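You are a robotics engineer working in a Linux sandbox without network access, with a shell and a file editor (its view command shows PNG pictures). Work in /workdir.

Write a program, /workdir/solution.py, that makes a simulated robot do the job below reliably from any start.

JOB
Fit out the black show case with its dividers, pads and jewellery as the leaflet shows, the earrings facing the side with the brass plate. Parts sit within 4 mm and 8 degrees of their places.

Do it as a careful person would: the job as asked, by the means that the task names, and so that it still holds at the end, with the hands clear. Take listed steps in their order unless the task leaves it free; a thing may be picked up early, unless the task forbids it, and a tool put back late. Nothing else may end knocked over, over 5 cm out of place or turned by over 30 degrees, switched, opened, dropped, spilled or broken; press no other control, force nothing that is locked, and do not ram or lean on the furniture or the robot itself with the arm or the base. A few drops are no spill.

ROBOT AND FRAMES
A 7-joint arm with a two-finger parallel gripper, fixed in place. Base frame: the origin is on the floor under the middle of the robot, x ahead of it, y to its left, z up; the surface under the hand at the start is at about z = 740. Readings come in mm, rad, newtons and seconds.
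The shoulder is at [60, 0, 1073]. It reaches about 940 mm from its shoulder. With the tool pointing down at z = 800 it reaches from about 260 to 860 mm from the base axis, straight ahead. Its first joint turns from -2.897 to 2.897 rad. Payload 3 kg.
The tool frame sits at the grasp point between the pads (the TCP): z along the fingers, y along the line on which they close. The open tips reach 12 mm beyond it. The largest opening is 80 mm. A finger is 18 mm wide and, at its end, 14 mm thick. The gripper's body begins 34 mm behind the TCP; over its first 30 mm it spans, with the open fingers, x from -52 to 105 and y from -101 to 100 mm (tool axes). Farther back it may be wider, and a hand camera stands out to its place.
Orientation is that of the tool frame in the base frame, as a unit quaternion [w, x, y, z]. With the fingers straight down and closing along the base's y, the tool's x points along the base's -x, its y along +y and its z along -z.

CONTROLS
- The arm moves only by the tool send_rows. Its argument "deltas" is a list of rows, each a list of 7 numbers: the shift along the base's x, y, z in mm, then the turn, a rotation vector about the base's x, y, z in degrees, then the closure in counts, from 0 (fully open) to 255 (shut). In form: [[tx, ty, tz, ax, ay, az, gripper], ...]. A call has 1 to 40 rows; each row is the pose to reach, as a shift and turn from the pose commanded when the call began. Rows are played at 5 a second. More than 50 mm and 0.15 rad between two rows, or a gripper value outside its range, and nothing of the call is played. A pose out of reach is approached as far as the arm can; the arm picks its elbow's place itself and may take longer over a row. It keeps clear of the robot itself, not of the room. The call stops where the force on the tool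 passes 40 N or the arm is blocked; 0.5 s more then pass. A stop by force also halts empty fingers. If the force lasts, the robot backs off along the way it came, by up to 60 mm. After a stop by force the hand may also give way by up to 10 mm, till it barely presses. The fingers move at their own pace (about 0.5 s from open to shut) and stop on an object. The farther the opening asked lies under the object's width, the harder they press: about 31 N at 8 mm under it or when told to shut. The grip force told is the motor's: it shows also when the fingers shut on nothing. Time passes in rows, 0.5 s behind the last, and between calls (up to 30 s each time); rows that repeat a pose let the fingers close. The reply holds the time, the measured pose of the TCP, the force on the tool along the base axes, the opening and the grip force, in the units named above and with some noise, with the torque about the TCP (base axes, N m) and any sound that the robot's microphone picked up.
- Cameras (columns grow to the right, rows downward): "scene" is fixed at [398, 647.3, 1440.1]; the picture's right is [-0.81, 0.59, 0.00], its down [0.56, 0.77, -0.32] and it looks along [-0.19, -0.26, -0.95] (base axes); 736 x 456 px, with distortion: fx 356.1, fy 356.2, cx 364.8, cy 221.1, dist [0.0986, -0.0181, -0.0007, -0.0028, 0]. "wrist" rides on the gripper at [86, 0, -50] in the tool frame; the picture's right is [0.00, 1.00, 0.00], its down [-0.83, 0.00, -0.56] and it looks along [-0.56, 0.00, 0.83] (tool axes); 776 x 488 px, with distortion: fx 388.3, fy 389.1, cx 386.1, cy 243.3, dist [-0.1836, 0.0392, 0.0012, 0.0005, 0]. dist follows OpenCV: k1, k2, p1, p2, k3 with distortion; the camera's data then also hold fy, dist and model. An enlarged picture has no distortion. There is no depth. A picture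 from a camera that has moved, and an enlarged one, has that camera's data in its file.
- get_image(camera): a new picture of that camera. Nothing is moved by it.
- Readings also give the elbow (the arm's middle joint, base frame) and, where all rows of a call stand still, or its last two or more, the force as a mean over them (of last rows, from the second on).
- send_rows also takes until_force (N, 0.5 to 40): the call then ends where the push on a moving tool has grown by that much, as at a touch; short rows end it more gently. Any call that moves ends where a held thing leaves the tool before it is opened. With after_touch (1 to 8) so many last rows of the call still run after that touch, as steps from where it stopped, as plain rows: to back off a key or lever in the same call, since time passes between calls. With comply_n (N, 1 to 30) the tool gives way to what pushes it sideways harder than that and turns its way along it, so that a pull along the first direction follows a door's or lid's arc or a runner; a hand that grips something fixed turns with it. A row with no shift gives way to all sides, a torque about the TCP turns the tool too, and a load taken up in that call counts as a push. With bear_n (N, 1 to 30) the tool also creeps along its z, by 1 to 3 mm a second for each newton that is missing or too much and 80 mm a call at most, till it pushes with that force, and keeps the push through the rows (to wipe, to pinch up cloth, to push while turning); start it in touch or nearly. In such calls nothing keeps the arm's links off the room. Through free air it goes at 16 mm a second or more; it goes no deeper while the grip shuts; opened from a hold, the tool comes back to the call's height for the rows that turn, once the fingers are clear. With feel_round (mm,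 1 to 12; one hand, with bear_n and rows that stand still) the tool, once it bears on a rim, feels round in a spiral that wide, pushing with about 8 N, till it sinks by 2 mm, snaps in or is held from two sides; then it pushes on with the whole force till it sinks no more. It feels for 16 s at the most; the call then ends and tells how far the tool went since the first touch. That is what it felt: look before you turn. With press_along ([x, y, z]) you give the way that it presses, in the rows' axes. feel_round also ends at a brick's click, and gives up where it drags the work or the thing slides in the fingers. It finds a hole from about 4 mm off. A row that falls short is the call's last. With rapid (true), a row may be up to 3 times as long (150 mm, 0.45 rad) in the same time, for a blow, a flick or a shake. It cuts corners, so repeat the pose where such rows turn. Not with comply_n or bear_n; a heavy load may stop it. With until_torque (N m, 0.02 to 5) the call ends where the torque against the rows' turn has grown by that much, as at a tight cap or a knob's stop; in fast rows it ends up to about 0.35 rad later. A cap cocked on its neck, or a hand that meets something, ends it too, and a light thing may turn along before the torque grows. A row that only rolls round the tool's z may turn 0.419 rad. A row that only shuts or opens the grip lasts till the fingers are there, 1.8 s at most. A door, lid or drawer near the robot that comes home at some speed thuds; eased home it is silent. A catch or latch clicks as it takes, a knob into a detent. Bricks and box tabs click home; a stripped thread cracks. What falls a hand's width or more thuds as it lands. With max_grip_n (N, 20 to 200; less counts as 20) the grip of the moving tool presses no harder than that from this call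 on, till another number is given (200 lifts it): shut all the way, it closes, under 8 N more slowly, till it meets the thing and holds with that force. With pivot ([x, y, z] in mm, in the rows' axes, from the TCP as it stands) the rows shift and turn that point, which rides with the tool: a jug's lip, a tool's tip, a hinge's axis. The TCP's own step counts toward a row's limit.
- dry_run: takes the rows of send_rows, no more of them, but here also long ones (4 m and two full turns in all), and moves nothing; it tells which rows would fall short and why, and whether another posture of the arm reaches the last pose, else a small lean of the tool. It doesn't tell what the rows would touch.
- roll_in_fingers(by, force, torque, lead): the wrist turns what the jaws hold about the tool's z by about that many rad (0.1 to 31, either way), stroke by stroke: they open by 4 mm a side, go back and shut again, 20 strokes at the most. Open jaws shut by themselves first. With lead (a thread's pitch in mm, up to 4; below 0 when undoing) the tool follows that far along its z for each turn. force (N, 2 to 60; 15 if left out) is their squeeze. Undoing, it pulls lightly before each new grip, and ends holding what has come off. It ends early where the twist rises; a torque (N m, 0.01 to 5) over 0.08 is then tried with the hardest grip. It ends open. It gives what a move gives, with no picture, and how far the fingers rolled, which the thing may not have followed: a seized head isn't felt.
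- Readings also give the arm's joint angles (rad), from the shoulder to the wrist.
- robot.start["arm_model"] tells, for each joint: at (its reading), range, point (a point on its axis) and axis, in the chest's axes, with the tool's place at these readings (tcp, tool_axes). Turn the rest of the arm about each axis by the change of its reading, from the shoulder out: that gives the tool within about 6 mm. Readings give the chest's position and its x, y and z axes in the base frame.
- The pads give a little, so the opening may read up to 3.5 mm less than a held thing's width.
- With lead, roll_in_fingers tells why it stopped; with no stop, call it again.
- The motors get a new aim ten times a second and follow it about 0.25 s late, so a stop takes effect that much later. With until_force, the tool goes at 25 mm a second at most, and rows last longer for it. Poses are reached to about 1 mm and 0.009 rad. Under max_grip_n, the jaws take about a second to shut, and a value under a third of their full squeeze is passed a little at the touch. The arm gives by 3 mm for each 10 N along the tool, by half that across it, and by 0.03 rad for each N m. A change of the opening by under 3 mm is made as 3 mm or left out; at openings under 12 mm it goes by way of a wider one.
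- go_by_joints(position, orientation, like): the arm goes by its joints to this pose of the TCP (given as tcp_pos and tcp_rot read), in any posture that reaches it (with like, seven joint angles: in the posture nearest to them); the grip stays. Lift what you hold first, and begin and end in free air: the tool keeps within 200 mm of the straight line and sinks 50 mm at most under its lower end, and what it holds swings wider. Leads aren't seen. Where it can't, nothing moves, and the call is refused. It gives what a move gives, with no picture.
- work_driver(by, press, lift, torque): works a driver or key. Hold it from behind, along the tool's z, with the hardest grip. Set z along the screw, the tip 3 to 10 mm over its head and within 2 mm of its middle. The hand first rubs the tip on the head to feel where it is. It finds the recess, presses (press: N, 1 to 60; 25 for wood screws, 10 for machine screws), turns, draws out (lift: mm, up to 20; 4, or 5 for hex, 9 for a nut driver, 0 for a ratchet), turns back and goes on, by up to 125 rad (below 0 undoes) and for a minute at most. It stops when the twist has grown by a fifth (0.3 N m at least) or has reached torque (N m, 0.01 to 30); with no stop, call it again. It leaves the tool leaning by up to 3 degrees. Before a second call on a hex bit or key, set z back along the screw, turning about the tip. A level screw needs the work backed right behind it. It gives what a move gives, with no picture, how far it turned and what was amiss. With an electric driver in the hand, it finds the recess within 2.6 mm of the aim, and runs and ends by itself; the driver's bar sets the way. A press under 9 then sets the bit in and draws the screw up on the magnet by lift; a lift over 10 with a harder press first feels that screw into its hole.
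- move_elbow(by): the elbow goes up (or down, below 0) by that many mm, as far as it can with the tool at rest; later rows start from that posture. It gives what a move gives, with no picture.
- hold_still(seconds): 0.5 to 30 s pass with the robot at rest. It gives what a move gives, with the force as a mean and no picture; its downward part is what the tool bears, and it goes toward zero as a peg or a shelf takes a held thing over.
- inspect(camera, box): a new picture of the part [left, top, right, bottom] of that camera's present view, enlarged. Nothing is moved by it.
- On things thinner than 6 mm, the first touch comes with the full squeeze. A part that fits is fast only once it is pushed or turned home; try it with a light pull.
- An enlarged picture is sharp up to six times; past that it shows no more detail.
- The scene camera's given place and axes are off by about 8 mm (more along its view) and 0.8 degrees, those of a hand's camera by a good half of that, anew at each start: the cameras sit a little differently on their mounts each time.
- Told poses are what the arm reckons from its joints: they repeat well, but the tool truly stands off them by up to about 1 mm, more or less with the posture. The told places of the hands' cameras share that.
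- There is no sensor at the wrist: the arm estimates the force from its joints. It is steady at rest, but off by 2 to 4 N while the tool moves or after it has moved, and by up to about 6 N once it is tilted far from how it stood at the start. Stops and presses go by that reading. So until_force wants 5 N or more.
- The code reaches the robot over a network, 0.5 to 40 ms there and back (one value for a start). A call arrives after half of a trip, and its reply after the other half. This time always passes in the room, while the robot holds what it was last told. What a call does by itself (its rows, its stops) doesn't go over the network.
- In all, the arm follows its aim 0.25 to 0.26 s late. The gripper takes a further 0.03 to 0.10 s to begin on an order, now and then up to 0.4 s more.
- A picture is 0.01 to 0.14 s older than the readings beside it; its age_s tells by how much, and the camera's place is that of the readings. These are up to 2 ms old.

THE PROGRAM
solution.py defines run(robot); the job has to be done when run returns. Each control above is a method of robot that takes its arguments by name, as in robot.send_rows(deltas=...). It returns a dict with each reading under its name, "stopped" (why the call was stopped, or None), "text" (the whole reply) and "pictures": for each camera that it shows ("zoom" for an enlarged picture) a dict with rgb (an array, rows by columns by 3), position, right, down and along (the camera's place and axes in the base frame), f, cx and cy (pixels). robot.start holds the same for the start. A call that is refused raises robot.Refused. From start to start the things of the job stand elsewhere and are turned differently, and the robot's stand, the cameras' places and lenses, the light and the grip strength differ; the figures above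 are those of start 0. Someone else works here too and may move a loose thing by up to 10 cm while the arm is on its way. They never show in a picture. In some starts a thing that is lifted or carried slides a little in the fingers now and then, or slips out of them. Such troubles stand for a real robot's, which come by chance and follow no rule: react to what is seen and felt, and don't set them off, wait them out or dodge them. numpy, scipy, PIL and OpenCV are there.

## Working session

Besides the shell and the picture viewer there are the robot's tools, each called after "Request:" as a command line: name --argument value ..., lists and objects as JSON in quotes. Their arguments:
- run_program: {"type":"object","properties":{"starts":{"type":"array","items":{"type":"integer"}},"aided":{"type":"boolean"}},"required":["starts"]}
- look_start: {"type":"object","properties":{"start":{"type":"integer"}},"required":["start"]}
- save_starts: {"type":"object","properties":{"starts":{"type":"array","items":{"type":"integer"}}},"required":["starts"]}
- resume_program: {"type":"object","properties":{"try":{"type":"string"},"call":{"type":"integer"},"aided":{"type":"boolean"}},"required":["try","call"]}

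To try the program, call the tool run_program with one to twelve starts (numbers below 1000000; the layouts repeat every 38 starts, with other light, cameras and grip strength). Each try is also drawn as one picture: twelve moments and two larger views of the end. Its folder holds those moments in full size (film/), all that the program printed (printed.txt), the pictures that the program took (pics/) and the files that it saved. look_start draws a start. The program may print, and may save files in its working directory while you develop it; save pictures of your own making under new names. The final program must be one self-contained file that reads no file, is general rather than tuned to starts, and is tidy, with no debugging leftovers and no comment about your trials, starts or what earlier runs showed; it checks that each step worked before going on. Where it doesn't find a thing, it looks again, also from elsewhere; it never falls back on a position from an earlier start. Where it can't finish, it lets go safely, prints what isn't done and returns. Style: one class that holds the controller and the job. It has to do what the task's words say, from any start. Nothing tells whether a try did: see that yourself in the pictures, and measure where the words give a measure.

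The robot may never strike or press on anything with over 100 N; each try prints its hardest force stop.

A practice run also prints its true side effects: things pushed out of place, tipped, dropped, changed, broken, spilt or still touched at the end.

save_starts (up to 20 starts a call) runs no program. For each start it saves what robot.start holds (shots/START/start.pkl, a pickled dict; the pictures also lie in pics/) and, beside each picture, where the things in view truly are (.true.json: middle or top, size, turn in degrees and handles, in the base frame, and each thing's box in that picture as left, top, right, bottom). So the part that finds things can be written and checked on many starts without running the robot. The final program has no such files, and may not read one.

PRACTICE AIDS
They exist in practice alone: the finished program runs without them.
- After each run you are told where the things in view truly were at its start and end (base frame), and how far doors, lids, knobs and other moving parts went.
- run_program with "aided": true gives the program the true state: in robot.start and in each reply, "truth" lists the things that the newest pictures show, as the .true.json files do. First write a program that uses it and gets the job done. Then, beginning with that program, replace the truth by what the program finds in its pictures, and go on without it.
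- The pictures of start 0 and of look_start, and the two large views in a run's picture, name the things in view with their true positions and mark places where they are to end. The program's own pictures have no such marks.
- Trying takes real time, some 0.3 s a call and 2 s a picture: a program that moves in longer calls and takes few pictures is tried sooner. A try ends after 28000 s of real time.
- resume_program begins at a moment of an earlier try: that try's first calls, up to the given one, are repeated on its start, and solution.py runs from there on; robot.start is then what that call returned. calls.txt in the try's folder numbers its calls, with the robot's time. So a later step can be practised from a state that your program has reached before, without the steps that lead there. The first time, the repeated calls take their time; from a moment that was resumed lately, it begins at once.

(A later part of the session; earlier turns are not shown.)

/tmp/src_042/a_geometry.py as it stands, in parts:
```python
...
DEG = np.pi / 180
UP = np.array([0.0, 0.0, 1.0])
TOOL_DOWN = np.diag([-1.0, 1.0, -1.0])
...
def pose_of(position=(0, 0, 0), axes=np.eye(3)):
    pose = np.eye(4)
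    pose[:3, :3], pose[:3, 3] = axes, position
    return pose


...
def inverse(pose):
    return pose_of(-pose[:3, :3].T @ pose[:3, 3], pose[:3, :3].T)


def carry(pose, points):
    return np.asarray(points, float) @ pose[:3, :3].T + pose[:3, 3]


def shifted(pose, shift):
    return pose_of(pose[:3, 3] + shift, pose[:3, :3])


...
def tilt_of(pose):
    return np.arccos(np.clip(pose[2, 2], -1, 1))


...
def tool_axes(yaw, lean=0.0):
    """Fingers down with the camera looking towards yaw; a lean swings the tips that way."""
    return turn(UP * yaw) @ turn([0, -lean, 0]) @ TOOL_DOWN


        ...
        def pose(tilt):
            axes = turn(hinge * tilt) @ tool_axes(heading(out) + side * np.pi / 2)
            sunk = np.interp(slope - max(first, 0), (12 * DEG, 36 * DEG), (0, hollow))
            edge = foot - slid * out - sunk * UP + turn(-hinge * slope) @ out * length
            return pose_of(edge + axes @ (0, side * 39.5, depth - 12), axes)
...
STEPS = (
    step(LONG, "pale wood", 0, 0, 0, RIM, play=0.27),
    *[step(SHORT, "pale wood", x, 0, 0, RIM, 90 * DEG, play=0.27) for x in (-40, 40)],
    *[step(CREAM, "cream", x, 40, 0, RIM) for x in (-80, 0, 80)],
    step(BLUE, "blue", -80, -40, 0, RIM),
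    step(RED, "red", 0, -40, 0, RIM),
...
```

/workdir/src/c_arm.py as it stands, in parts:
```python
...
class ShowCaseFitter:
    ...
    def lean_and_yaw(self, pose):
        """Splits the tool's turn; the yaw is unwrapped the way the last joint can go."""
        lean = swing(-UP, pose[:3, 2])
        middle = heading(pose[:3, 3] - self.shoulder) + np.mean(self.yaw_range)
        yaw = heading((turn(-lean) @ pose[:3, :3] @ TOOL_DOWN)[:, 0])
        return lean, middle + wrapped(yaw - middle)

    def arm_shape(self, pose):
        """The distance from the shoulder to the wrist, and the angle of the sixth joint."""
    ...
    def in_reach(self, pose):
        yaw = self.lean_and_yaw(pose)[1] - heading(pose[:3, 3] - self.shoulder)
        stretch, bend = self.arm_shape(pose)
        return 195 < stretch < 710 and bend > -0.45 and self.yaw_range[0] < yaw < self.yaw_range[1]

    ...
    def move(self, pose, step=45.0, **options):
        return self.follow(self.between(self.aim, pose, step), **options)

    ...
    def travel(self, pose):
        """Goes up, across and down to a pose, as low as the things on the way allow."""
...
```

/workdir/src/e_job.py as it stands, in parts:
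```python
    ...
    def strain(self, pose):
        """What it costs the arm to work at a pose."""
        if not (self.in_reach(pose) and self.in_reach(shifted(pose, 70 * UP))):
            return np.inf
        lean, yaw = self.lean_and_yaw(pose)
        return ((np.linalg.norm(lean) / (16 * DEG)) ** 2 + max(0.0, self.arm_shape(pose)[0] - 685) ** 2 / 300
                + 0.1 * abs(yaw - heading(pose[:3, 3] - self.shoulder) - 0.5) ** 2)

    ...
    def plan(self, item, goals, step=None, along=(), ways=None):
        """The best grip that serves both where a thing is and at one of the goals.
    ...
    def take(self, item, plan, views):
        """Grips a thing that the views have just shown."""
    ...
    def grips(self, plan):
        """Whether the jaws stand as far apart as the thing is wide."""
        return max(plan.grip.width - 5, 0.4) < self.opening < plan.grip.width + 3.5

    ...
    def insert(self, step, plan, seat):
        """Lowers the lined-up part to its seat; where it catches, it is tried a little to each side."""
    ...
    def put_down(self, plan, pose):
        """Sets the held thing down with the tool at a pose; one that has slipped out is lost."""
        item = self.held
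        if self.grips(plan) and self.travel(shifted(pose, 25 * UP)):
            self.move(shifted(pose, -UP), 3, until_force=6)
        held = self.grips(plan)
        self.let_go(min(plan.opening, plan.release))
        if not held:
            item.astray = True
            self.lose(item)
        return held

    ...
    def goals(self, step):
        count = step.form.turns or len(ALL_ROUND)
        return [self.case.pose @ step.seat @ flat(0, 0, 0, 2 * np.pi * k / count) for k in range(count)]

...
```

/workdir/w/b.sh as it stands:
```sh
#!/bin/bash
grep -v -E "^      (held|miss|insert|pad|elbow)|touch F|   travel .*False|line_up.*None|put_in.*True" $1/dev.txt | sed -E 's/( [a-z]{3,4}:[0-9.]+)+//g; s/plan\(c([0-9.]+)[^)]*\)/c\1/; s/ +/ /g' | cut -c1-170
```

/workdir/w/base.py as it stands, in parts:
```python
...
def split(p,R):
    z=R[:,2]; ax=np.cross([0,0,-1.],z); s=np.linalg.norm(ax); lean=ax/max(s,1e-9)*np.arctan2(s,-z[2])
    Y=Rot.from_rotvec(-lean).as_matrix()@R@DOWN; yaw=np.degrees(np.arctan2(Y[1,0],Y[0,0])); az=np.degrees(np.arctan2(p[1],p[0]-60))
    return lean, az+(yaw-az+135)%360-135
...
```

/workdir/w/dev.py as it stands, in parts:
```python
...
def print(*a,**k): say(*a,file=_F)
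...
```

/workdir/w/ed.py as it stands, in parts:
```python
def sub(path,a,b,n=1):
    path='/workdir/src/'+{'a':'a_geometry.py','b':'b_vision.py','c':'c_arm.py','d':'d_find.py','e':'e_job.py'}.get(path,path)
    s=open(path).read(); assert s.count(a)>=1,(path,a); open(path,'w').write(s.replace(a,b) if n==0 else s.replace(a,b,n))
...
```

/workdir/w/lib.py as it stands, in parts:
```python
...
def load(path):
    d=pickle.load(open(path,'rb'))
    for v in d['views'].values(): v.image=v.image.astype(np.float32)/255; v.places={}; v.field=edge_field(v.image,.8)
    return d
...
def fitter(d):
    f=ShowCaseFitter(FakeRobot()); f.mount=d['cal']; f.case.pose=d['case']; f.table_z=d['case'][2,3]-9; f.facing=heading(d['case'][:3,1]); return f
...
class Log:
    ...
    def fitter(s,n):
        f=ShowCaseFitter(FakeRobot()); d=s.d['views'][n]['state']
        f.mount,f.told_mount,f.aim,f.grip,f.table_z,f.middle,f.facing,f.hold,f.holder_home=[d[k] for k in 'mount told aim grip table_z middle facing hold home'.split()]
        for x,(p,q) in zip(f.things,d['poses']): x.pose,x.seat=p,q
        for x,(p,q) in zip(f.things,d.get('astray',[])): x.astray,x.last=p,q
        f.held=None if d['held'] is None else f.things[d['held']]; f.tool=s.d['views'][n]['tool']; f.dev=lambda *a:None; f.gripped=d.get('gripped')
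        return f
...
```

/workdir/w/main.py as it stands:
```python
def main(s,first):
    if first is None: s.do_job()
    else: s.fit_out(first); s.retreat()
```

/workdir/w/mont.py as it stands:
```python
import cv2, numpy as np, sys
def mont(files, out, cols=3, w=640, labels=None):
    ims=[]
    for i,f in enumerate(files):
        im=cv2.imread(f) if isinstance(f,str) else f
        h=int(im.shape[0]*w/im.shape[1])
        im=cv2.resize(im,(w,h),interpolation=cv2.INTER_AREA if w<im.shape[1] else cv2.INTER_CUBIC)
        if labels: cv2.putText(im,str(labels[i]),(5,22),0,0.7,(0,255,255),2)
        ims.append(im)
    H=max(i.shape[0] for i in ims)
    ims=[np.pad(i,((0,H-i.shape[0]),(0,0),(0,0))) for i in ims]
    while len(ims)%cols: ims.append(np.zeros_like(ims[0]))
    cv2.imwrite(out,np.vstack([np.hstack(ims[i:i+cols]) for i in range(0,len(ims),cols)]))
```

Request:
run_program --starts '[1000,1001,1002,1003,1004,1005,1006,1007,1008,1009,1010,1011]'

```text
start 1000: the program ran to its end; ended at 818 s after 582 calls; force stops 0; side effects: none; picture: runs/043_start1000/film.png
truly, at the start (base frame, mm): black show case middle [515.0, 341.0, 764.0], turned -48.0 degrees; long divider middle [411.0, 247.0, 765.0], turned -48.0 degrees; short divider middle [385.0, 224.0, 765.0], turned -48.0 degrees; short divider middle [359.0, 200.0, 765.0], turned -48.0 degrees; cream slotted pad middle [415.0, 520.0, 758.0], turned -48.0 degrees; pink earring card middle [793.0, 100.0, 785.0], turned -48.0 degrees; cream slotted pad middle [340.0, 624.0, 758.0], turned 5.0 degrees; black earring card middle [680.0, 226.0, 785.0], turned -48.0 degrees; cream slotted pad middle [313.0, 472.0, 758.0], turned -88.0 degrees; teal earring card middle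 [737.0, 163.0, 785.0], turned -48.0 degrees; blue finger pad middle [172.0, 565.0, 770.0], turned 80.0 degrees; gold band ring middle [259.0, 304.0, 753.0], turned -47.0 degrees; narrow gold bangle middle [126.0, 449.0, 755.0], turned -102.0 degrees; blue finger pad middle [601.0, 149.0, 770.0], turned -48.0 degrees; silver band ring middle [458.0, 141.0, 753.0], turned 163.0 degrees; narrow silver bangle middle [584.0, -37.0, 755.0], turned -141.0 degrees
truly, at the end (base frame, mm): black show case middle [515.0, 341.0, 764.0], turned -48.0 degrees; long divider middle [515.0, 341.0, 766.0], turned -48.0 degrees; short divider middle [542.0, 312.0, 766.0], turned -138.0 degrees; short divider middle [488.0, 371.0, 766.0], turned -138.0 degrees; cream slotted pad middle [544.0, 368.0, 764.0], turned -48.0 degrees; pink earring card middle [488.0, 425.0, 794.0], turned -48.0 degrees; cream slotted pad middle [598.0, 308.0, 764.0], turned -48.0 degrees; black earring card middle [542.0, 366.0, 794.0], turned -48.0 degrees; cream slotted pad middle [491.0, 427.0, 764.0], turned -48.0 degrees; teal earring card middle [596.0, 306.0, 794.0], turned -48.0 degrees; blue finger pad middle [540.0, 255.0, 776.0], turned 42.0 degrees; gold band ring middle [432.0, 375.0, 764.0], turned -59.0 degrees; narrow gold bangle middle [485.0, 314.0, 778.0], turned -132.0 degrees; blue finger pad middle [432.0, 374.0, 776.0], turned -48.0 degrees; silver band ring middle [540.0, 255.0, 764.0], turned 163.0 degrees; narrow silver bangle middle [486.0, 314.0, 766.0], turned -125.0 degrees
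seated 16 real 1009

start 1001: the program ran to its end; ended at 790 s after 582 calls; force stops 0; side effects: none; picture: runs/043_start1001/film.png
truly, at the start (base frame, mm): black show case middle [607.0, 394.0, 764.0], turned -45.0 degrees; long divider middle [507.0, 295.0, 765.0], turned -45.0 degrees; short divider middle [483.0, 270.0, 765.0], turned -45.0 degrees; short divider middle [458.0, 246.0, 765.0], turned -45.0 degrees; cream slotted pad middle [498.0, 567.0, 758.0], turned -45.0 degrees; pink earring card middle [896.0, 167.0, 785.0], turned -45.0 degrees; cream slotted pad middle [477.0, 688.0, 757.0], turned 73.0 degrees; black earring card middle [777.0, 288.0, 785.0], turned -45.0 degrees; cream slotted pad middle [394.0, 495.0, 758.0], turned 172.0 degrees; teal earring card middle [837.0, 227.0, 785.0], turned -45.0 degrees; blue finger pad middle [341.0, 633.0, 770.0], turned 136.0 degrees; gold band ring middle [257.0, 500.0, 753.0], turned -83.0 degrees; narrow gold bangle middle [276.0, 390.0, 754.0], turned -115.0 degrees; blue finger pad middle [702.0, 206.0, 770.0], turned -45.0 degrees; silver band ring middle [359.0, 300.0, 750.0], turned 26.0 degrees; narrow silver bangle middle [638.0, 68.0, 755.0], turned -112.0 degrees
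truly, at the end (base frame, mm): black show case middle [607.0, 394.0, 764.0], turned -45.0 degrees; long divider middle [607.0, 394.0, 766.0], turned -45.0 degrees; short divider middle [635.0, 366.0, 766.0], turned -135.0 degrees; short divider middle [579.0, 423.0, 766.0], turned -135.0 degrees; cream slotted pad middle [635.0, 422.0, 764.0], turned -45.0 degrees; pink earring card middle [577.0, 477.0, 794.0], turned -45.0 degrees; cream slotted pad middle [692.0, 365.0, 764.0], turned -45.0 degrees; black earring card middle [632.0, 419.0, 794.0], turned -45.0 degrees; cream slotted pad middle [579.0, 479.0, 764.0], turned 135.0 degrees; teal earring card middle [689.0, 363.0, 794.0], turned -45.0 degrees; blue finger pad middle [635.0, 309.0, 776.0], turned 135.0 degrees; gold band ring middle [523.0, 423.0, 764.0], turned -106.0 degrees; narrow gold bangle middle [578.0, 367.0, 778.0], turned -116.0 degrees; blue finger pad middle [523.0, 423.0, 776.0], turned -45.0 degrees; silver band ring middle [635.0, 308.0, 764.0], turned 28.0 degrees; narrow silver bangle middle [578.0, 366.0, 766.0], turned -97.0 degrees
seated 16 real 1023

start 1002: the program ran to its end; ended at 928 s after 661 calls; force stops 0; side effects: none; picture: runs/043_start1002/film.png
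truly, at the start (base frame, mm): black show case middle [600.0, 345.0, 764.0], turned -44.0 degrees; long divider middle [503.0, 243.0, 765.0], turned -44.0 degrees; short divider middle [479.0, 218.0, 765.0], turned -44.0 degrees; short divider middle [455.0, 193.0, 765.0], turned -44.0 degrees; cream slotted pad middle [504.0, 518.0, 758.0], turned 38.0 degrees; pink earring card middle [896.0, 126.0, 785.0], turned -44.0 degrees; cream slotted pad middle [413.0, 630.0, 758.0], turned -86.0 degrees; black earring card middle [773.0, 243.0, 785.0], turned -44.0 degrees; cream slotted pad middle [410.0, 436.0, 758.0], turned -44.0 degrees; teal earring card middle [834.0, 185.0, 785.0], turned -44.0 degrees; blue finger pad middle [253.0, 554.0, 770.0], turned 134.0 degrees; gold band ring middle [234.0, 353.0, 744.0], turned -76.0 degrees; narrow gold bangle middle [315.0, 298.0, 755.0], turned -26.0 degrees; blue finger pad middle [700.0, 160.0, 770.0], turned -44.0 degrees; silver band ring middle [774.0, -36.0, 753.0], turned 151.0 degrees; narrow silver bangle middle [642.0, 8.0, 755.0], turned 165.0 degrees
truly, at the end (base frame, mm): black show case middle [600.0, 345.0, 764.0], turned -44.0 degrees; long divider middle [600.0, 345.0, 766.0], turned -44.0 degrees; short divider middle [629.0, 317.0, 766.0], turned -134.0 degrees; short divider middle [571.0, 372.0, 766.0], turned -134.0 degrees; cream slotted pad middle [628.0, 374.0, 764.0], turned 137.0 degrees; pink earring card middle [566.0, 428.0, 794.0], turned -43.0 degrees; cream slotted pad middle [686.0, 319.0, 764.0], turned 137.0 degrees; black earring card middle [624.0, 372.0, 794.0], turned -43.0 degrees; cream slotted pad middle [570.0, 429.0, 764.0], turned -43.0 degrees; teal earring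 card middle [683.0, 316.0, 794.0], turned -43.0 degrees; blue finger pad middle [515.0, 371.0, 776.0], turned 136.0 degrees; gold band ring middle [515.0, 372.0, 764.0], turned -76.0 degrees; narrow gold bangle middle [572.0, 315.0, 778.0], turned -41.0 degrees; blue finger pad middle [630.0, 261.0, 776.0], turned -44.0 degrees; silver band ring middle [631.0, 262.0, 764.0], turned 165.0 degrees; narrow silver bangle middle [571.0, 317.0, 766.0], turned -179.0 degrees
seated 16 real 1120

start 1003: the program ran to its end; ended at 789 s after 576 calls; force stops 0; side effects: none; picture: runs/043_start1003/film.png
truly, at the start (base frame, mm): black show case middle [591.0, 428.0, 764.0], turned -45.0 degrees; long divider middle [491.0, 330.0, 765.0], turned -45.0 degrees; short divider middle [466.0, 305.0, 765.0], turned -45.0 degrees; short divider middle [441.0, 280.0, 765.0], turned -45.0 degrees; cream slotted pad middle [483.0, 602.0, 758.0], turned -45.0 degrees; pink earring card middle [880.0, 200.0, 785.0], turned -45.0 degrees; cream slotted pad middle [422.0, 720.0, 758.0], turned 13.0 degrees; black earring card middle [760.0, 321.0, 785.0], turned -45.0 degrees; cream slotted pad middle [404.0, 525.0, 758.0], turned -45.0 degrees; teal earring card middle [820.0, 260.0, 785.0], turned -45.0 degrees; blue finger pad middle [297.0, 479.0, 770.0], turned -127.0 degrees; gold band ring middle [386.0, 387.0, 753.0], turned -46.0 degrees; narrow gold bangle middle [221.0, 555.0, 755.0], turned 61.0 degrees; blue finger pad middle [685.0, 240.0, 770.0], turned -45.0 degrees; silver band ring middle [852.0, 129.0, 753.0], turned 78.0 degrees; narrow silver bangle middle [621.0, 81.0, 755.0], turned 55.0 degrees
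truly, at the end (base frame, mm): black show case middle [591.0, 428.0, 764.0], turned -45.0 degrees; long divider middle [591.0, 428.0, 766.0], turned -45.0 degrees; short divider middle [619.0, 399.0, 766.0], turned -135.0 degrees; short divider middle [563.0, 457.0, 766.0], turned -135.0 degrees; cream slotted pad middle [619.0, 456.0, 764.0], turned -46.0 degrees; pink earring card middle [561.0, 511.0, 794.0], turned -46.0 degrees; cream slotted pad middle [675.0, 399.0, 764.0], turned -46.0 degrees; black earring card middle [616.0, 455.0, 794.0], turned -46.0 degrees; cream slotted pad middle [564.0, 513.0, 764.0], turned -46.0 degrees; teal earring card middle [672.0, 397.0, 794.0], turned -46.0 degrees; blue finger pad middle [506.0, 457.0, 776.0], turned -135.0 degrees; gold band ring middle [506.0, 457.0, 764.0], turned -46.0 degrees; narrow gold bangle middle [562.0, 400.0, 778.0], turned 45.0 degrees; blue finger pad middle [619.0, 343.0, 776.0], turned -46.0 degrees; silver band ring middle [619.0, 343.0, 764.0], turned 78.0 degrees; narrow silver bangle middle [563.0, 400.0, 766.0], turned 70.0 degrees
seated 16 real 992

start 1004: the program ran to its end; ended at 752 s after 542 calls; force stops 0; side effects: none; picture: runs/043_start1004/film.png
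truly, at the start (base frame, mm): black show case middle [531.0, 387.0, 764.0], turned -44.0 degrees; long divider middle [434.0, 286.0, 765.0], turned -44.0 degrees; short divider middle [410.0, 261.0, 765.0], turned -44.0 degrees; short divider middle [386.0, 235.0, 765.0], turned -44.0 degrees; cream slotted pad middle [406.0, 706.0, 754.0], turned -147.0 degrees; pink earring card middle [826.0, 167.0, 785.0], turned -44.0 degrees; cream slotted pad middle [339.0, 634.0, 758.0], turned -44.0 degrees; black earring card middle [704.0, 284.0, 785.0], turned -44.0 degrees; cream slotted pad middle [342.0, 478.0, 758.0], turned -44.0 degrees; teal earring card middle [765.0, 225.0, 785.0], turned -44.0 degrees; blue finger pad middle [263.0, 555.0, 770.0], turned -44.0 degrees; gold band ring middle [154.0, 548.0, 753.0], turned 18.0 degrees; narrow gold bangle middle [255.0, 438.0, 755.0], turned -25.0 degrees; blue finger pad middle [603.0, 86.0, 770.0], turned 32.0 degrees; silver band ring middle [451.0, 139.0, 753.0], turned -4.0 degrees; narrow silver bangle middle [786.0, 41.0, 754.0], turned -101.0 degrees
truly, at the end (base frame, mm): black show case middle [531.0, 387.0, 764.0], turned -44.0 degrees; long divider middle [531.0, 387.0, 766.0], turned -44.0 degrees; short divider middle [561.0, 359.0, 766.0], turned -134.0 degrees; short divider middle [503.0, 414.0, 766.0], turned -134.0 degrees; cream slotted pad middle [617.0, 359.0, 764.0], turned 136.0 degrees; pink earring card middle [498.0, 469.0, 794.0], turned -44.0 degrees; cream slotted pad middle [559.0, 416.0, 764.0], turned -44.0 degrees; black earring card middle [557.0, 413.0, 794.0], turned -44.0 degrees; cream slotted pad middle [501.0, 471.0, 764.0], turned -44.0 degrees; teal earring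 card middle [614.0, 357.0, 794.0], turned -44.0 degrees; blue finger pad middle [561.0, 303.0, 776.0], turned -44.0 degrees; gold band ring middle [447.0, 414.0, 764.0], turned 3.0 degrees; narrow gold bangle middle [504.0, 358.0, 778.0], turned -40.0 degrees; blue finger pad middle [446.0, 413.0, 776.0], turned 46.0 degrees; silver band ring middle [561.0, 303.0, 764.0], turned -4.0 degrees; narrow silver bangle middle [504.0, 358.0, 766.0], turned -10.0 degrees
seated 16 real 989

start 1005: the program ran to its end; ended at 1011 s after 726 calls; force stops 0; side effects: none; picture: runs/043_start1005/film.png
truly, at the start (base frame, mm): black show case middle [563.0, 540.0, 764.0], turned 127.0 degrees; long divider middle [450.0, 428.0, 765.0], turned -47.0 degrees; short divider middle [424.0, 404.0, 765.0], turned -47.0 degrees; short divider middle [399.0, 380.0, 765.0], turned -47.0 degrees; cream slotted pad middle [447.0, 701.0, 758.0], turned -47.0 degrees; pink earring card middle [836.0, 291.0, 785.0], turned -47.0 degrees; cream slotted pad middle [371.0, 781.0, 758.0], turned -47.0 degrees; black earring card middle [719.0, 415.0, 785.0], turned -47.0 degrees; cream slotted pad middle [367.0, 625.0, 758.0], turned -47.0 degrees; teal earring card middle [777.0, 353.0, 785.0], turned -47.0 degrees; blue finger pad middle [212.0, 667.0, 770.0], turned 2.0 degrees; gold band ring middle [474.0, 258.0, 751.0], turned 73.0 degrees; narrow gold bangle middle [289.0, 557.0, 755.0], turned -25.0 degrees; blue finger pad middle [653.0, 351.0, 770.0], turned -68.0 degrees; silver band ring middle [797.0, 213.0, 753.0], turned 170.0 degrees; narrow silver bangle middle [652.0, 143.0, 755.0], turned -149.0 degrees
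truly, at the end (base frame, mm): black show case middle [564.0, 540.0, 764.0], turned 127.0 degrees; long divider middle [564.0, 540.0, 766.0], turned -53.0 degrees; short divider middle [540.0, 572.0, 766.0], turned -143.0 degrees; short divider middle [588.0, 508.0, 766.0], turned -143.0 degrees; cream slotted pad middle [532.0, 517.0, 764.0], turned -54.0 degrees; pink earring card middle [581.0, 454.0, 794.0], turned 127.0 degrees; cream slotted pad middle [485.0, 580.0, 764.0], turned -53.0 degrees; black earring card middle [535.0, 517.0, 794.0], turned 126.0 degrees; cream slotted pad middle [579.0, 453.0, 764.0], turned -53.0 degrees; teal earring card middle [488.0, 582.0, 794.0], turned 127.0 degrees; blue finger pad middle [644.0, 500.0, 776.0], turned -144.0 degrees; gold band ring middle [644.0, 500.0, 764.0], turned -26.0 degrees; narrow gold bangle middle [597.0, 564.0, 778.0], turned -40.0 degrees; blue finger pad middle [549.0, 629.0, 776.0], turned -53.0 degrees; silver band ring middle [550.0, 629.0, 764.0], turned 170.0 degrees; narrow silver bangle middle [597.0, 564.0, 766.0], turned -134.0 degrees
seated 16 real 1219

start 1006: the program ran to its end; ended at 787 s after 580 calls; force stops 0; side effects: none; picture: runs/043_start1006/film.png
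truly, at the start (base frame, mm): black show case middle [507.0, 353.0, 764.0], turned -44.0 degrees; long divider middle [409.0, 252.0, 765.0], turned -44.0 degrees; short divider middle [384.0, 227.0, 765.0], turned -44.0 degrees; short divider middle [360.0, 202.0, 765.0], turned -44.0 degrees; cream slotted pad middle [395.0, 525.0, 758.0], turned -44.0 degrees; pink earring card middle [800.0, 131.0, 785.0], turned -44.0 degrees; cream slotted pad middle [330.0, 650.0, 758.0], turned -70.0 degrees; black earring card middle [678.0, 249.0, 785.0], turned -44.0 degrees; cream slotted pad middle [318.0, 446.0, 758.0], turned -44.0 degrees; teal earring card middle [739.0, 190.0, 785.0], turned -44.0 degrees; blue finger pad middle [261.0, 549.0, 770.0], turned -99.0 degrees; gold band ring middle [265.0, 275.0, 753.0], turned -156.0 degrees; narrow gold bangle middle [165.0, 421.0, 755.0], turned 180.0 degrees; blue finger pad middle [590.0, 160.0, 770.0], turned 112.0 degrees; silver band ring middle [425.0, 96.0, 750.0], turned 103.0 degrees; narrow silver bangle middle [570.0, 3.0, 755.0], turned -32.0 degrees
truly, at the end (base frame, mm): black show case middle [507.0, 353.0, 764.0], turned -44.0 degrees; long divider middle [507.0, 353.0, 766.0], turned -44.0 degrees; short divider middle [536.0, 325.0, 766.0], turned -134.0 degrees; short divider middle [478.0, 381.0, 766.0], turned -134.0 degrees; cream slotted pad middle [535.0, 381.0, 764.0], turned -44.0 degrees; pink earring card middle [475.0, 435.0, 794.0], turned -44.0 degrees; cream slotted pad middle [592.0, 325.0, 764.0], turned 136.0 degrees; black earring card middle [533.0, 378.0, 794.0], turned -44.0 degrees; cream slotted pad middle [478.0, 437.0, 764.0], turned -44.0 degrees; teal earring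 card middle [590.0, 322.0, 794.0], turned -44.0 degrees; blue finger pad middle [537.0, 268.0, 776.0], turned -134.0 degrees; gold band ring middle [421.0, 381.0, 764.0], turned -150.0 degrees; narrow gold bangle middle [479.0, 325.0, 778.0], turned 164.0 degrees; blue finger pad middle [422.0, 380.0, 776.0], turned 136.0 degrees; silver band ring middle [537.0, 268.0, 764.0], turned 96.0 degrees; narrow silver bangle middle [479.0, 324.0, 766.0], turned -15.0 degrees
seated 16 real 1005

start 1007: the program ran to its end; ended at 744 s after 551 calls; force stops 0; side effects: none; picture: runs/043_start1007/film.png
truly, at the start (base frame, mm): black show case middle [573.0, 275.0, 764.0], turned -46.0 degrees; long divider middle [472.0, 178.0, 765.0], turned -46.0 degrees; short divider middle [447.0, 154.0, 765.0], turned -46.0 degrees; short divider middle [421.0, 130.0, 765.0], turned -46.0 degrees; cream slotted pad middle [468.0, 451.0, 758.0], turned -46.0 degrees; pink earring card middle [858.0, 42.0, 785.0], turned -46.0 degrees; cream slotted pad middle [413.0, 553.0, 758.0], turned 117.0 degrees; black earring card middle [741.0, 165.0, 785.0], turned -46.0 degrees; cream slotted pad middle [259.0, 431.0, 758.0], turned 26.0 degrees; teal earring card middle [800.0, 104.0, 785.0], turned -46.0 degrees; blue finger pad middle [302.0, 323.0, 770.0], turned -117.0 degrees; gold band ring middle [321.0, 219.0, 753.0], turned -87.0 degrees; narrow gold bangle middle [277.0, 553.0, 755.0], turned 142.0 degrees; blue finger pad middle [670.0, 99.0, 770.0], turned -75.0 degrees; silver band ring middle [796.0, -60.0, 753.0], turned 133.0 degrees; narrow silver bangle middle [691.0, -109.0, 755.0], turned -114.0 degrees
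truly, at the end (base frame, mm): black show case middle [573.0, 275.0, 764.0], turned -46.0 degrees; long divider middle [574.0, 275.0, 766.0], turned -46.0 degrees; short divider middle [601.0, 246.0, 766.0], turned -136.0 degrees; short divider middle [546.0, 304.0, 766.0], turned -136.0 degrees; cream slotted pad middle [602.0, 303.0, 764.0], turned -46.0 degrees; pink earring card middle [544.0, 359.0, 794.0], turned -46.0 degrees; cream slotted pad middle [658.0, 245.0, 764.0], turned -46.0 degrees; black earring card middle [599.0, 302.0, 794.0], turned -46.0 degrees; cream slotted pad middle [547.0, 361.0, 764.0], turned 134.0 degrees; teal earring card middle [655.0, 243.0, 794.0], turned -46.0 degrees; blue finger pad middle [489.0, 305.0, 776.0], turned -136.0 degrees; gold band ring middle [489.0, 305.0, 764.0], turned -87.0 degrees; narrow gold bangle middle [544.0, 248.0, 778.0], turned 127.0 degrees; blue finger pad middle [600.0, 190.0, 776.0], turned -46.0 degrees; silver band ring middle [601.0, 190.0, 764.0], turned 149.0 degrees; narrow silver bangle middle [544.0, 248.0, 766.0], turned -98.0 degrees
seated 16 real 961

start 1008: the program ran to its end; ended at 866 s after 609 calls; force stops 0; side effects: none; picture: runs/043_start1008/film.png
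truly, at the start (base frame, mm): black show case middle [572.0, 372.0, 764.0], turned -47.0 degrees; long divider middle [470.0, 276.0, 765.0], turned -47.0 degrees; short divider middle [444.0, 252.0, 765.0], turned -47.0 degrees; short divider middle [419.0, 228.0, 765.0], turned -47.0 degrees; cream slotted pad middle [467.0, 548.0, 758.0], turned -47.0 degrees; pink earring card middle [856.0, 138.0, 785.0], turned -47.0 degrees; cream slotted pad middle [369.0, 648.0, 758.0], turned 141.0 degrees; black earring card middle [739.0, 262.0, 785.0], turned -47.0 degrees; cream slotted pad middle [387.0, 473.0, 758.0], turned -47.0 degrees; teal earring card middle [797.0, 200.0, 785.0], turned -47.0 degrees; blue finger pad middle [283.0, 581.0, 770.0], turned -1.0 degrees; gold band ring middle [499.0, 148.0, 753.0], turned -131.0 degrees; narrow gold bangle middle [317.0, 403.0, 755.0], turned -98.0 degrees; blue finger pad middle [701.0, 153.0, 770.0], turned 3.0 degrees; silver band ring middle [594.0, 131.0, 753.0], turned -29.0 degrees; narrow silver bangle middle [646.0, -23.0, 755.0], turned 112.0 degrees
truly, at the end (base frame, mm): black show case middle [572.0, 372.0, 764.0], turned -47.0 degrees; long divider middle [572.0, 372.0, 766.0], turned -47.0 degrees; short divider middle [599.0, 343.0, 766.0], turned -137.0 degrees; short divider middle [544.0, 401.0, 766.0], turned -137.0 degrees; cream slotted pad middle [601.0, 399.0, 764.0], turned -47.0 degrees; pink earring card middle [544.0, 455.0, 794.0], turned -47.0 degrees; cream slotted pad middle [656.0, 341.0, 764.0], turned -47.0 degrees; black earring card middle [599.0, 396.0, 794.0], turned -47.0 degrees; cream slotted pad middle [546.0, 458.0, 764.0], turned -47.0 degrees; teal earring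 card middle [654.0, 338.0, 794.0], turned -47.0 degrees; blue finger pad middle [487.0, 403.0, 776.0], turned -47.0 degrees; gold band ring middle [488.0, 404.0, 764.0], turned -115.0 degrees; narrow gold bangle middle [543.0, 345.0, 778.0], turned -117.0 degrees; blue finger pad middle [598.0, 286.0, 776.0], turned 43.0 degrees; silver band ring middle [599.0, 286.0, 764.0], turned -29.0 degrees; narrow silver bangle middle [544.0, 345.0, 766.0], turned 127.0 degrees
seated 16 real 1058

start 1009: the program ran to its end; ended at 294 s after 152 calls; force stops 1, the hardest at 40 N; side effects: none; picture: runs/043_start1009/film.png
truly, at the start (base frame, mm): black show case middle [575.0, -12.0, 764.0], turned -89.0 degrees; long divider middle [435.0, -14.0, 765.0], turned -89.0 degrees; short divider middle [400.0, -14.0, 765.0], turned -89.0 degrees; short divider middle [365.0, -15.0, 765.0], turned -89.0 degrees; cream slotted pad middle [617.0, 189.0, 758.0], turned -89.0 degrees; pink earring card middle [627.0, -376.0, 785.0], turned -89.0 degrees; cream slotted pad middle [616.0, 299.0, 758.0], turned -89.0 degrees; black earring card middle [624.0, -206.0, 785.0], turned -89.0 degrees; cream slotted pad middle [445.0, 185.0, 758.0], turned -176.0 degrees; teal earring card middle [625.0, -291.0, 785.0], turned -89.0 degrees; blue finger pad middle [501.0, 340.0, 770.0], turned 67.0 degrees; gold band ring middle [363.0, 218.0, 753.0], turned 82.0 degrees; narrow gold bangle middle [354.0, 289.0, 755.0], turned -89.0 degrees; blue finger pad middle [371.0, -227.0, 770.0], turned -119.0 degrees; silver band ring middle [379.0, 133.0, 753.0], turned 38.0 degrees; narrow silver bangle middle [520.0, -406.0, 755.0], turned 128.0 degrees
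truly, at the end (base frame, mm): black show case middle [575.0, -12.0, 764.0], turned -89.0 degrees; long divider middle [576.0, -12.0, 766.0], turned -89.0 degrees; short divider middle [399.0, -15.0, 765.0], turned -89.0 degrees; short divider middle [328.0, 155.0, 746.0], turned 91.0 degrees; cream slotted pad middle [617.0, 189.0, 758.0], turned -89.0 degrees; pink earring card middle [626.0, -376.0, 785.0], turned -89.0 degrees; cream slotted pad middle [616.0, 299.0, 758.0], turned -89.0 degrees; black earring card middle [624.0, -206.0, 785.0], turned -89.0 degrees; cream slotted pad middle [445.0, 185.0, 758.0], turned -176.0 degrees; teal earring card middle [625.0, -291.0, 785.0], turned -89.0 degrees; blue finger pad middle [501.0, 340.0, 770.0], turned 67.0 degrees; gold band ring middle [363.0, 218.0, 753.0], turned 82.0 degrees; narrow gold bangle middle [354.0, 289.0, 755.0], turned -89.0 degrees; blue finger pad middle [371.0, -227.0, 770.0], turned -119.0 degrees; silver band ring middle [379.0, 133.0, 753.0], turned 38.0 degrees; narrow silver bangle middle [520.0, -406.0, 755.0], turned 128.0 degrees
seated 1 real 454

start 1010: the program ran to its end; ended at 803 s after 589 calls; force stops 0; side effects: none; picture: runs/043_start1010/film.png
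truly, at the start (base frame, mm): black show case middle [431.0, 357.0, 764.0], turned -47.0 degrees; long divider middle [329.0, 261.0, 765.0], turned -47.0 degrees; short divider middle [303.0, 237.0, 765.0], turned -47.0 degrees; short divider middle [277.0, 213.0, 765.0], turned -47.0 degrees; cream slotted pad middle [327.0, 534.0, 758.0], turned -47.0 degrees; pink earring card middle [714.0, 121.0, 785.0], turned -47.0 degrees; cream slotted pad middle [209.0, 566.0, 758.0], turned 16.0 degrees; black earring card middle [597.0, 246.0, 785.0], turned -47.0 degrees; cream slotted pad middle [255.0, 468.0, 758.0], turned 40.0 degrees; teal earring card middle [655.0, 184.0, 785.0], turned -47.0 degrees; blue finger pad middle [68.0, 545.0, 770.0], turned -179.0 degrees; gold band ring middle [143.0, 311.0, 750.0], turned 78.0 degrees; narrow gold bangle middle [149.0, 441.0, 755.0], turned -106.0 degrees; blue finger pad middle [506.0, 121.0, 770.0], turned 117.0 degrees; silver band ring middle [569.0, 30.0, 753.0], turned 108.0 degrees; narrow silver bangle middle [541.0, -44.0, 755.0], turned -130.0 degrees
truly, at the end (base frame, mm): black show case middle [430.0, 357.0, 764.0], turned -47.0 degrees; long divider middle [431.0, 358.0, 766.0], turned -47.0 degrees; short divider middle [457.0, 328.0, 766.0], turned -137.0 degrees; short divider middle [403.0, 387.0, 766.0], turned -137.0 degrees; cream slotted pad middle [514.0, 326.0, 764.0], turned 133.0 degrees; pink earring card middle [402.0, 441.0, 794.0], turned -47.0 degrees; cream slotted pad middle [460.0, 385.0, 764.0], turned -47.0 degrees; black earring card middle [457.0, 383.0, 794.0], turned -47.0 degrees; cream slotted pad middle [405.0, 444.0, 764.0], turned 133.0 degrees; teal earring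 card middle [512.0, 323.0, 794.0], turned -47.0 degrees; blue finger pad middle [456.0, 271.0, 776.0], turned 133.0 degrees; gold band ring middle [347.0, 388.0, 764.0], turned 102.0 degrees; narrow gold bangle middle [400.0, 330.0, 778.0], turned -136.0 degrees; blue finger pad middle [347.0, 389.0, 776.0], turned 133.0 degrees; silver band ring middle [456.0, 272.0, 764.0], turned 122.0 degrees; narrow silver bangle middle [401.0, 331.0, 766.0], turned -100.0 degrees
seated 16 real 1017

start 1011: the program ran to its end; ended at 815 s after 585 calls; force stops 0; side effects: none; picture: runs/043_start1011/film.png
truly, at the start (base frame, mm): black show case middle [527.0, 406.0, 764.0], turned -45.0 degrees; long divider middle [429.0, 306.0, 765.0], turned -45.0 degrees; short divider middle [404.0, 282.0, 765.0], turned -45.0 degrees; short divider middle [379.0, 257.0, 765.0], turned -45.0 degrees; cream slotted pad middle [445.0, 596.0, 758.0], turned -41.0 degrees; pink earring card middle [818.0, 180.0, 785.0], turned -45.0 degrees; cream slotted pad middle [340.0, 656.0, 758.0], turned -45.0 degrees; black earring card middle [698.0, 300.0, 785.0], turned -45.0 degrees; cream slotted pad middle [346.0, 480.0, 758.0], turned 135.0 degrees; teal earring card middle [758.0, 240.0, 785.0], turned -45.0 degrees; blue finger pad middle [283.0, 560.0, 770.0], turned -73.0 degrees; gold band ring middle [225.0, 452.0, 753.0], turned 173.0 degrees; narrow gold bangle middle [145.0, 547.0, 755.0], turned -171.0 degrees; blue finger pad middle [623.0, 218.0, 770.0], turned -45.0 degrees; silver band ring middle [736.0, 168.0, 753.0], turned 96.0 degrees; narrow silver bangle middle [509.0, 87.0, 754.0], turned -101.0 degrees
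truly, at the end (base frame, mm): black show case middle [527.0, 406.0, 764.0], turned -45.0 degrees; long divider middle [527.0, 406.0, 766.0], turned -45.0 degrees; short divider middle [556.0, 378.0, 766.0], turned -135.0 degrees; short divider middle [499.0, 434.0, 766.0], turned -135.0 degrees; cream slotted pad middle [555.0, 434.0, 764.0], turned -45.0 degrees; pink earring card middle [496.0, 489.0, 794.0], turned -45.0 degrees; cream slotted pad middle [612.0, 378.0, 764.0], turned 135.0 degrees; black earring card middle [554.0, 431.0, 794.0], turned -45.0 degrees; cream slotted pad middle [499.0, 491.0, 764.0], turned 135.0 degrees; teal earring card middle [610.0, 375.0, 794.0], turned -45.0 degrees; blue finger pad middle [442.0, 434.0, 776.0], turned -45.0 degrees; gold band ring middle [443.0, 435.0, 764.0], turned 157.0 degrees; narrow gold bangle middle [499.0, 377.0, 778.0], turned 154.0 degrees; blue finger pad middle [556.0, 321.0, 776.0], turned -45.0 degrees; silver band ring middle [556.0, 321.0, 764.0], turned 95.0 degrees; narrow silver bangle middle [499.0, 379.0, 766.0], turned -87.0 degrees
seated 16 real 1033
```

```bash
cd /workdir; bash w/b.sh runs/043_start1009 | tail -n +5 | head -40; for s in 1000 1001 1002 1003 1004 1005 1006 1007 1008 1010 1011; do echo -n "$s: "; grep -E "False|None|sound" runs/043_start$s/dev.txt | grep -vE "insert None|view_of|travel" | sed -E 's/( [a-z]{3,4}:[0-9.]+)+//g; s/plan\(c([0-9.]+)[^)]*\)//; s/P\([^)]*\)//; s/ +/ /g' | cut -c1-45 | tr '\n' '|' | cut -c1-300; echo; done
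```

```text
== step 1 short/pale wood call 63 t 109 real 261
 take pale wood short c1.1 -> True open 3.6 v16
 ! call 75 stopped in row 11: the held thing left the tool; the commanded pose is now the measured one F [2.1, 0.0, -2.6] open 0.0 at [499.4, 10.3, 832.3] 
 put_in short/pale wood c1.1 -> False v16
 retreat P(439.7 5.4 1039.1 y-179.31 t179.7) P(440.0 5.8 1039.0 y-179.12 t180.0) [0.012,-0.483,0,2.65]
 take pale wood short c7.1 -> True open 21.0 v22
 ! call 110 stopped in row 9: the force on the tool passed its limit at 40 N (the readings are from after the stop); the commanded pose is now the measured one F [3.0, 0.
 stand_up pale wood short -> True v22
 ! call 113 None F [1.0, 0.6, -2.4] open 33.9 at [331.5, 109.2, 889.7] t: 220.8
tcp_pos: [331.5, 109.2, 889.7]
tcp_rot: [-0.001, 0.701, 0.713, 0.001]
force: [1.0, 0.6, -2.4]
torque: [-0.05, 0.2, -0.11]
grip_width: 33.9
gripper_force: 0.2
joint angles: [2.742, 0.627, -2.107, 2.995, 0.885, 0.712, 1.344]
elbow: [-52.1, 124.0, 1354.0]
out of reach, approached as far as the
 retreat P(439.9 5.8 1038.7 y-179.20 t179.9) P(440.0 5.8 1039.0 y-179.12 t180.0) [0.014,-0.48,0.002,2.64]
 ! call 125 None F [1.8, 1.3, 0.0] open 50.1 at [305.6, 155.0, 811.9] t: 244.9
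tcp_pos: [305.6, 155.0, 811.9]
tcp_rot: [0.001, -0.01, 1.0, -0.001]
force: [1.8, 1.3, 0.0]
torque: [-0.21, 0.25, 0.26]
grip_width: 50.1
gripper_force: 0.0
joint angles: [-0.668, -0.056, 1.363, 3.032, 0.408, 0.133, 0.271]
elbow: [109.0, 63.8, 1389.0]
out of reach, approached as far as the ar
 push_upright pale wood short P(336.4 155.3 738.5 y-89.06 t0.0) -> False v24
 stand_up pale wood short -> False v24
 topple pale wood short -> False v24
 drag_towards pale wood short [[ 395.87 185.39 738.54]
 [ 402.42 -214.55 738.57]] -> False v24
 drag_divider pale wood short -> False v24
 retreat P(439.9 5.4 1038.8 y-179.31 t179.9) P(440.0 5.8 1039.0 y-179.12 t180.0) [0.014,-0.48,0,2.64]
 ! call 137 None F [2.5, -1.8, 0.1] open 50.1 at [305.1, 155.1, 811.4] t: 266.6
tcp_pos: [305.1, 155.1, 811.4]
tcp_rot: [-0.001, -0.008, 1.0, 0.0]
force: [2.5, -1.8, 0.1]
1000:  take cream -> False open 32.5 v27| refit cream 4 -> False v28| line_up ring/gold -> None v72| put_in ring/gold -> False v72|

1001: 
1002:  line_up cream/cream -> None v45| put_in cream/cream -> False v45| line_up blue/blue -> None v57| put_in blue/blue -> False v57|

1003: 
1004: 
1005:  check_seat pale wood long long/pale wood -> |

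1006: 
1007: 
1008:  line_up short/pale wood -> None v22| put_in short/pale wood -> False v22|

1010: 
1011:  line_up red/red -> None v59| put_in red/red -> False v59|
```

```bash
cd /workdir; grep -E "call 110|call 109" runs/043_start1009/dev.txt | cut -c1-300; sed -n '106,113p' runs/043_start1009/calls.txt | cut -c1-330; grep -A12 "call 125" runs/043_start1009/dev.txt | grep "out of reach" ; grep -B6 -A6 "check_seat.*False" runs/043_start1005/dev.txt | cut -c1-170; cat > /tmp/t8.py <<'E'
import sys; sys.path.insert(0,'/workdir/w')
from lib import *
L=Log('043_start1009'); f=L.fitter(24); print(f.shoulder, f.board.pose[:3,3])
for p,yaw in (((305,155,812),0),((305,155,752),0),((305,155,752),np.pi),((331,109,889),np.pi/2),((331,109,760),np.pi/2),((305,250,752),0),((305,350,752),0)):
    T=pose_of(p,tool_axes(yaw)); print(p,np.round(f.arm_shape(T),2),f.in_reach(T))
m=pickle.load(open('/workdir/shots/0/start.pkl','rb'))['arm_model']; print(m['range'])
import glob
for r in sorted(glob.glob('/workdir/runs/043*')):
    L=Log(r.split('/')[-1]); f=L.fitter(20); print(r[-4:],'front edge to shoulder %.0f'%(-carry(inverse(f.board.pose),f.shoulder)[1]-170),'x %.0f'%carry(inverse(f.board.pose),f.shoulder)[0],'z %.0f'%f.shoulder[2],end='; ')
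E
OMP_NUM_THREADS=1 python /tmp/t8.py
```

```text
   ! call 110 stopped in row 9: the force on the tool passed its limit at 40 N (the readings are from after the stop); the commanded pose is now the measured one F [3.0, 0.9, 1.7] open 21.0 at [332.1, 109.4, 761.6] 
106 204.5 s send_rows
107 205.4 s send_rows
108 206.9 s send_rows
109 212.9 s send_rows
110 215.4 s send_rows
111 216.3 s send_rows
112 218.0 s send_rows
113 220.8 s send_rows
out of reach, approached as far as the ar
   ! call 129 stopped in row 5: touch F [0.8, 1.2, 2.9] open 3.5 at [591.8, 502.0, 783.3] 
      insert [-0.8,0] 5.33
   put_in long/pale wood plan(c0.9 lean 0/0 yaw 133/127 open 16) -> True case:0.97 case:0.97 long:0.68 long:0.78 case:0.97 case:0.97  v29
      seat [ 0.35 -2.82  3.93] 4.69 0.394
      seat [ 4.37 -6.5   3.7 ] 3.66 0.631
      seat [ 5.04 -2.17  9.48] 3.9 0.727
   check_seat pale wood long long/pale wood -> False long:0.26 long:0.63 case:0.93 case:0.93 long:0.25 long:0.73  v32
   take pale wood long plan(c0.9 lean 0/0 yaw 127/127 open 16) -> True long:0.95 long:0.95 long:0.48 open 3.0 v35
      held 0.863 0.898 P(-0.1 0.2 3.0 y0.03 t5.1) P(1.6 0.2 5.2 y0.03 t5.6)
      miss [ -0.26  -0.32 -22.38   0.64  -0.4  -43.3 ]
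      held 0.745 0.868 P(-0.1 0.2 3.1 y0.02 t5.2) P(6.7 0.2 6.7 y0.04 t3.4)
      miss [ 8.5   0.19  0.77  8.69 -1.26  9.44]
      held 0.893 0.897 P(0.9 -0.0 0.1 y-0.01 t0.2) P(3.6 -0.0 -0.1 y0.00 t0.8)
[  60.1   -0.1 1072.9] [509.13 -12.78 738.55]
(305, 155, 812) [208.95   0.12] True
(305, 155, 752) [231.8   -0.13] True
(305, 155, 752) [231.8   -0.13] True
(331, 109, 889) [205.35   0.49] True
(331, 109, 760) [229.89  -0.1 ] True
(305, 250, 752) [285.72  -0.01] True
(305, 350, 752) [357.86   0.14] True
[[-2.86234, 2.86234], [-1.72788, 1.72788], [-2.86234, 2.86234], [0.10472, 3.03687], [-2.86234, 2.86234], [-0.57596, 3.12414], [-3.64774, 2.07694]]
1000 front edge to shoulder 332 x -51 z 1073; 1001 front edge to shoulder 431 x -105 z 1073; 1002 front edge to shoulder 388 x -153 z 1073; 1003 front edge to shoulder 444 x -68 z 1073; 1004 front edge to shoulder 370 x -72 z 1073; 1005 front edge to shoulder 482 x 43 z 1073; 1006 front edge to shoulder 329 x -73 z 1073; 1007 front edge to shoulder 326 x -156 z 1073; 1008 front edge to shoulder 392 x -81 z 1073; 1009 front edge to shoulder 279 x -20 z 1073; 1010 front edge to shoulder 279 x 7 z 1073; 1011 front edge to shoulder 381 x -45 z 1073; 
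```

```bash
cd /workdir; python - <<'E'
import sys; sys.path.insert(0,'w')
from ed import *
sub('c','195 < stretch','214 < stretch')
sub('e','''            self.move(shifted(pose, -UP), 3, until_force=6)
''','''            if self.move(shifted(pose, 3 * UP), 3, until_force=6):
                self.move(shifted(pose, -UP), 0.7, until_force=5)
''')
sub('e','''        if self.grips(plan) and self.travel(shifted(pose, 25 * UP)):
            if self.move(shifted(pose, 3 * UP), 3, until_force=6):
                self.move(shifted(pose, -UP), 0.7, until_force=5)
''','''        if (self.grips(plan) and self.travel(shifted(pose, 25 * UP))
                and self.move(shifted(pose, 3 * UP), 3, until_force=6)):
            self.move(shifted(pose, -UP), 0.7, until_force=5)
''')
sub('e','''        lean, yaw = self.lean_and_yaw(pose)
        return ((np.linalg.norm(lean) / (16 * DEG)) ** 2 + max(0.0, self.arm_shape(pose)[0] - 685) ** 2 / 300
''','''        (lean, yaw), stretch = self.lean_and_yaw(pose), self.arm_shape(pose)[0]
        return ((np.linalg.norm(lean) / (16 * DEG)) ** 2 + max(0.0, stretch - 685, 245 - stretch) ** 2 / 300
''')
sub('e','self.in_reach(pose) and self.in_reach(shifted(pose, 70 * UP))):','all(self.in_reach(shifted(pose, height * UP)) for height in (0, 70, 110))):')
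sub('e','if not (all(self.in_reach(shifted(pose, height * UP)) for height in (0, 70, 110))):','if not all(self.in_reach(shifted(pose, height * UP)) for height in (0, 70)):')
E
cat > /tmp/t9.py <<'E'
import sys,glob; sys.path.insert(0,'/workdir/w')
from lib import *
for r in sorted(glob.glob('/workdir/runs/043_start10[01][09]'))+sorted(glob.glob('/workdir/runs/0[24][02]_*')):
    try: L=Log(r.split('/')[-1]); n=[i for i,v in enumerate(L.d['views']) if v['call']>L.d['steps'][0][0]][0]; f=L.fitter(n)
    except Exception as e: continue
    o=''
    for p,st in zip(f.parts,STEPS):
        if p.pose is not None and np.hypot(*(p.pose[:2,3]-f.shoulder[:2]))<325:
            f.opening=20; pl=f.plan(p,f.goals(st),st); o+=' %s r%.0f %s'%(p.form.kind,np.hypot(*(p.pose[:2,3]-f.shoulder[:2])),None if pl is None else 'c%.1f l%.0f'%(pl.cost,tilt_of(pl.take@pose_of(axes=TOOL_DOWN))/DEG))
    if o: print(r[-13:],o,flush=True)
E
OMP_NUM_THREADS=1 python /tmp/t9.py; sed -n '/def strain/,/def squeeze/p' src/e_job.py
```

```text
043_start1009  short r304 c0.7 l0
043_start1010  short r304 c0.7 l0 ring r324 c10.8 l13
/020_start211  short r305 c0.6 l0
/020_start220  short r315 c0.4 l0
/022_start250  short r305 c0.7 l0 ring r325 c11.3 l18
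/040_start306  short r288 c8.4 l8 short r323 c0.3 l0
    def strain(self, pose):
        """What it costs the arm to work at a pose."""
        if not all(self.in_reach(shifted(pose, height * UP)) for height in (0, 70)):
            return np.inf
        (lean, yaw), stretch = self.lean_and_yaw(pose), self.arm_shape(pose)[0]
        return ((np.linalg.norm(lean) / (16 * DEG)) ** 2 + max(0.0, stretch - 685, 245 - stretch) ** 2 / 300
                + 0.1 * abs(yaw - heading(pose[:3, 3] - self.shoulder) - 0.5) ** 2)

    def squeeze(self, pose, opening, without):
```

```bash
cd /workdir; cat > w/ev.sh <<'E'
#!/bin/bash
# events of every start of a run
for d in runs/$1_start*; do echo -n "${d##*start}: "; grep -E "False|None|sound|Traceback|Not done|passed its" $d/dev.txt | grep -vE "insert None|view_of|travel|line_up" | sed -E 's/( [a-z]{3,4}:[0-9.]+)+//g; s/plan\(c([0-9.]+)[^)]*\)//; s/P\([^)]*\)//; s/ +/ /g' | cut -c1-45 | tr '\n' '|' | cut -c1-${2:-300}; echo; done | grep -v '^$'
E
python w/build.py --loud "take put_in topple lean_on_holder drag_towards steepen check_seat drag_divider stand_up bring_nearer push_upright"; rm -rf /tmp/src_044; cp -r src /tmp/src_044
```

```text
(no output)
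```

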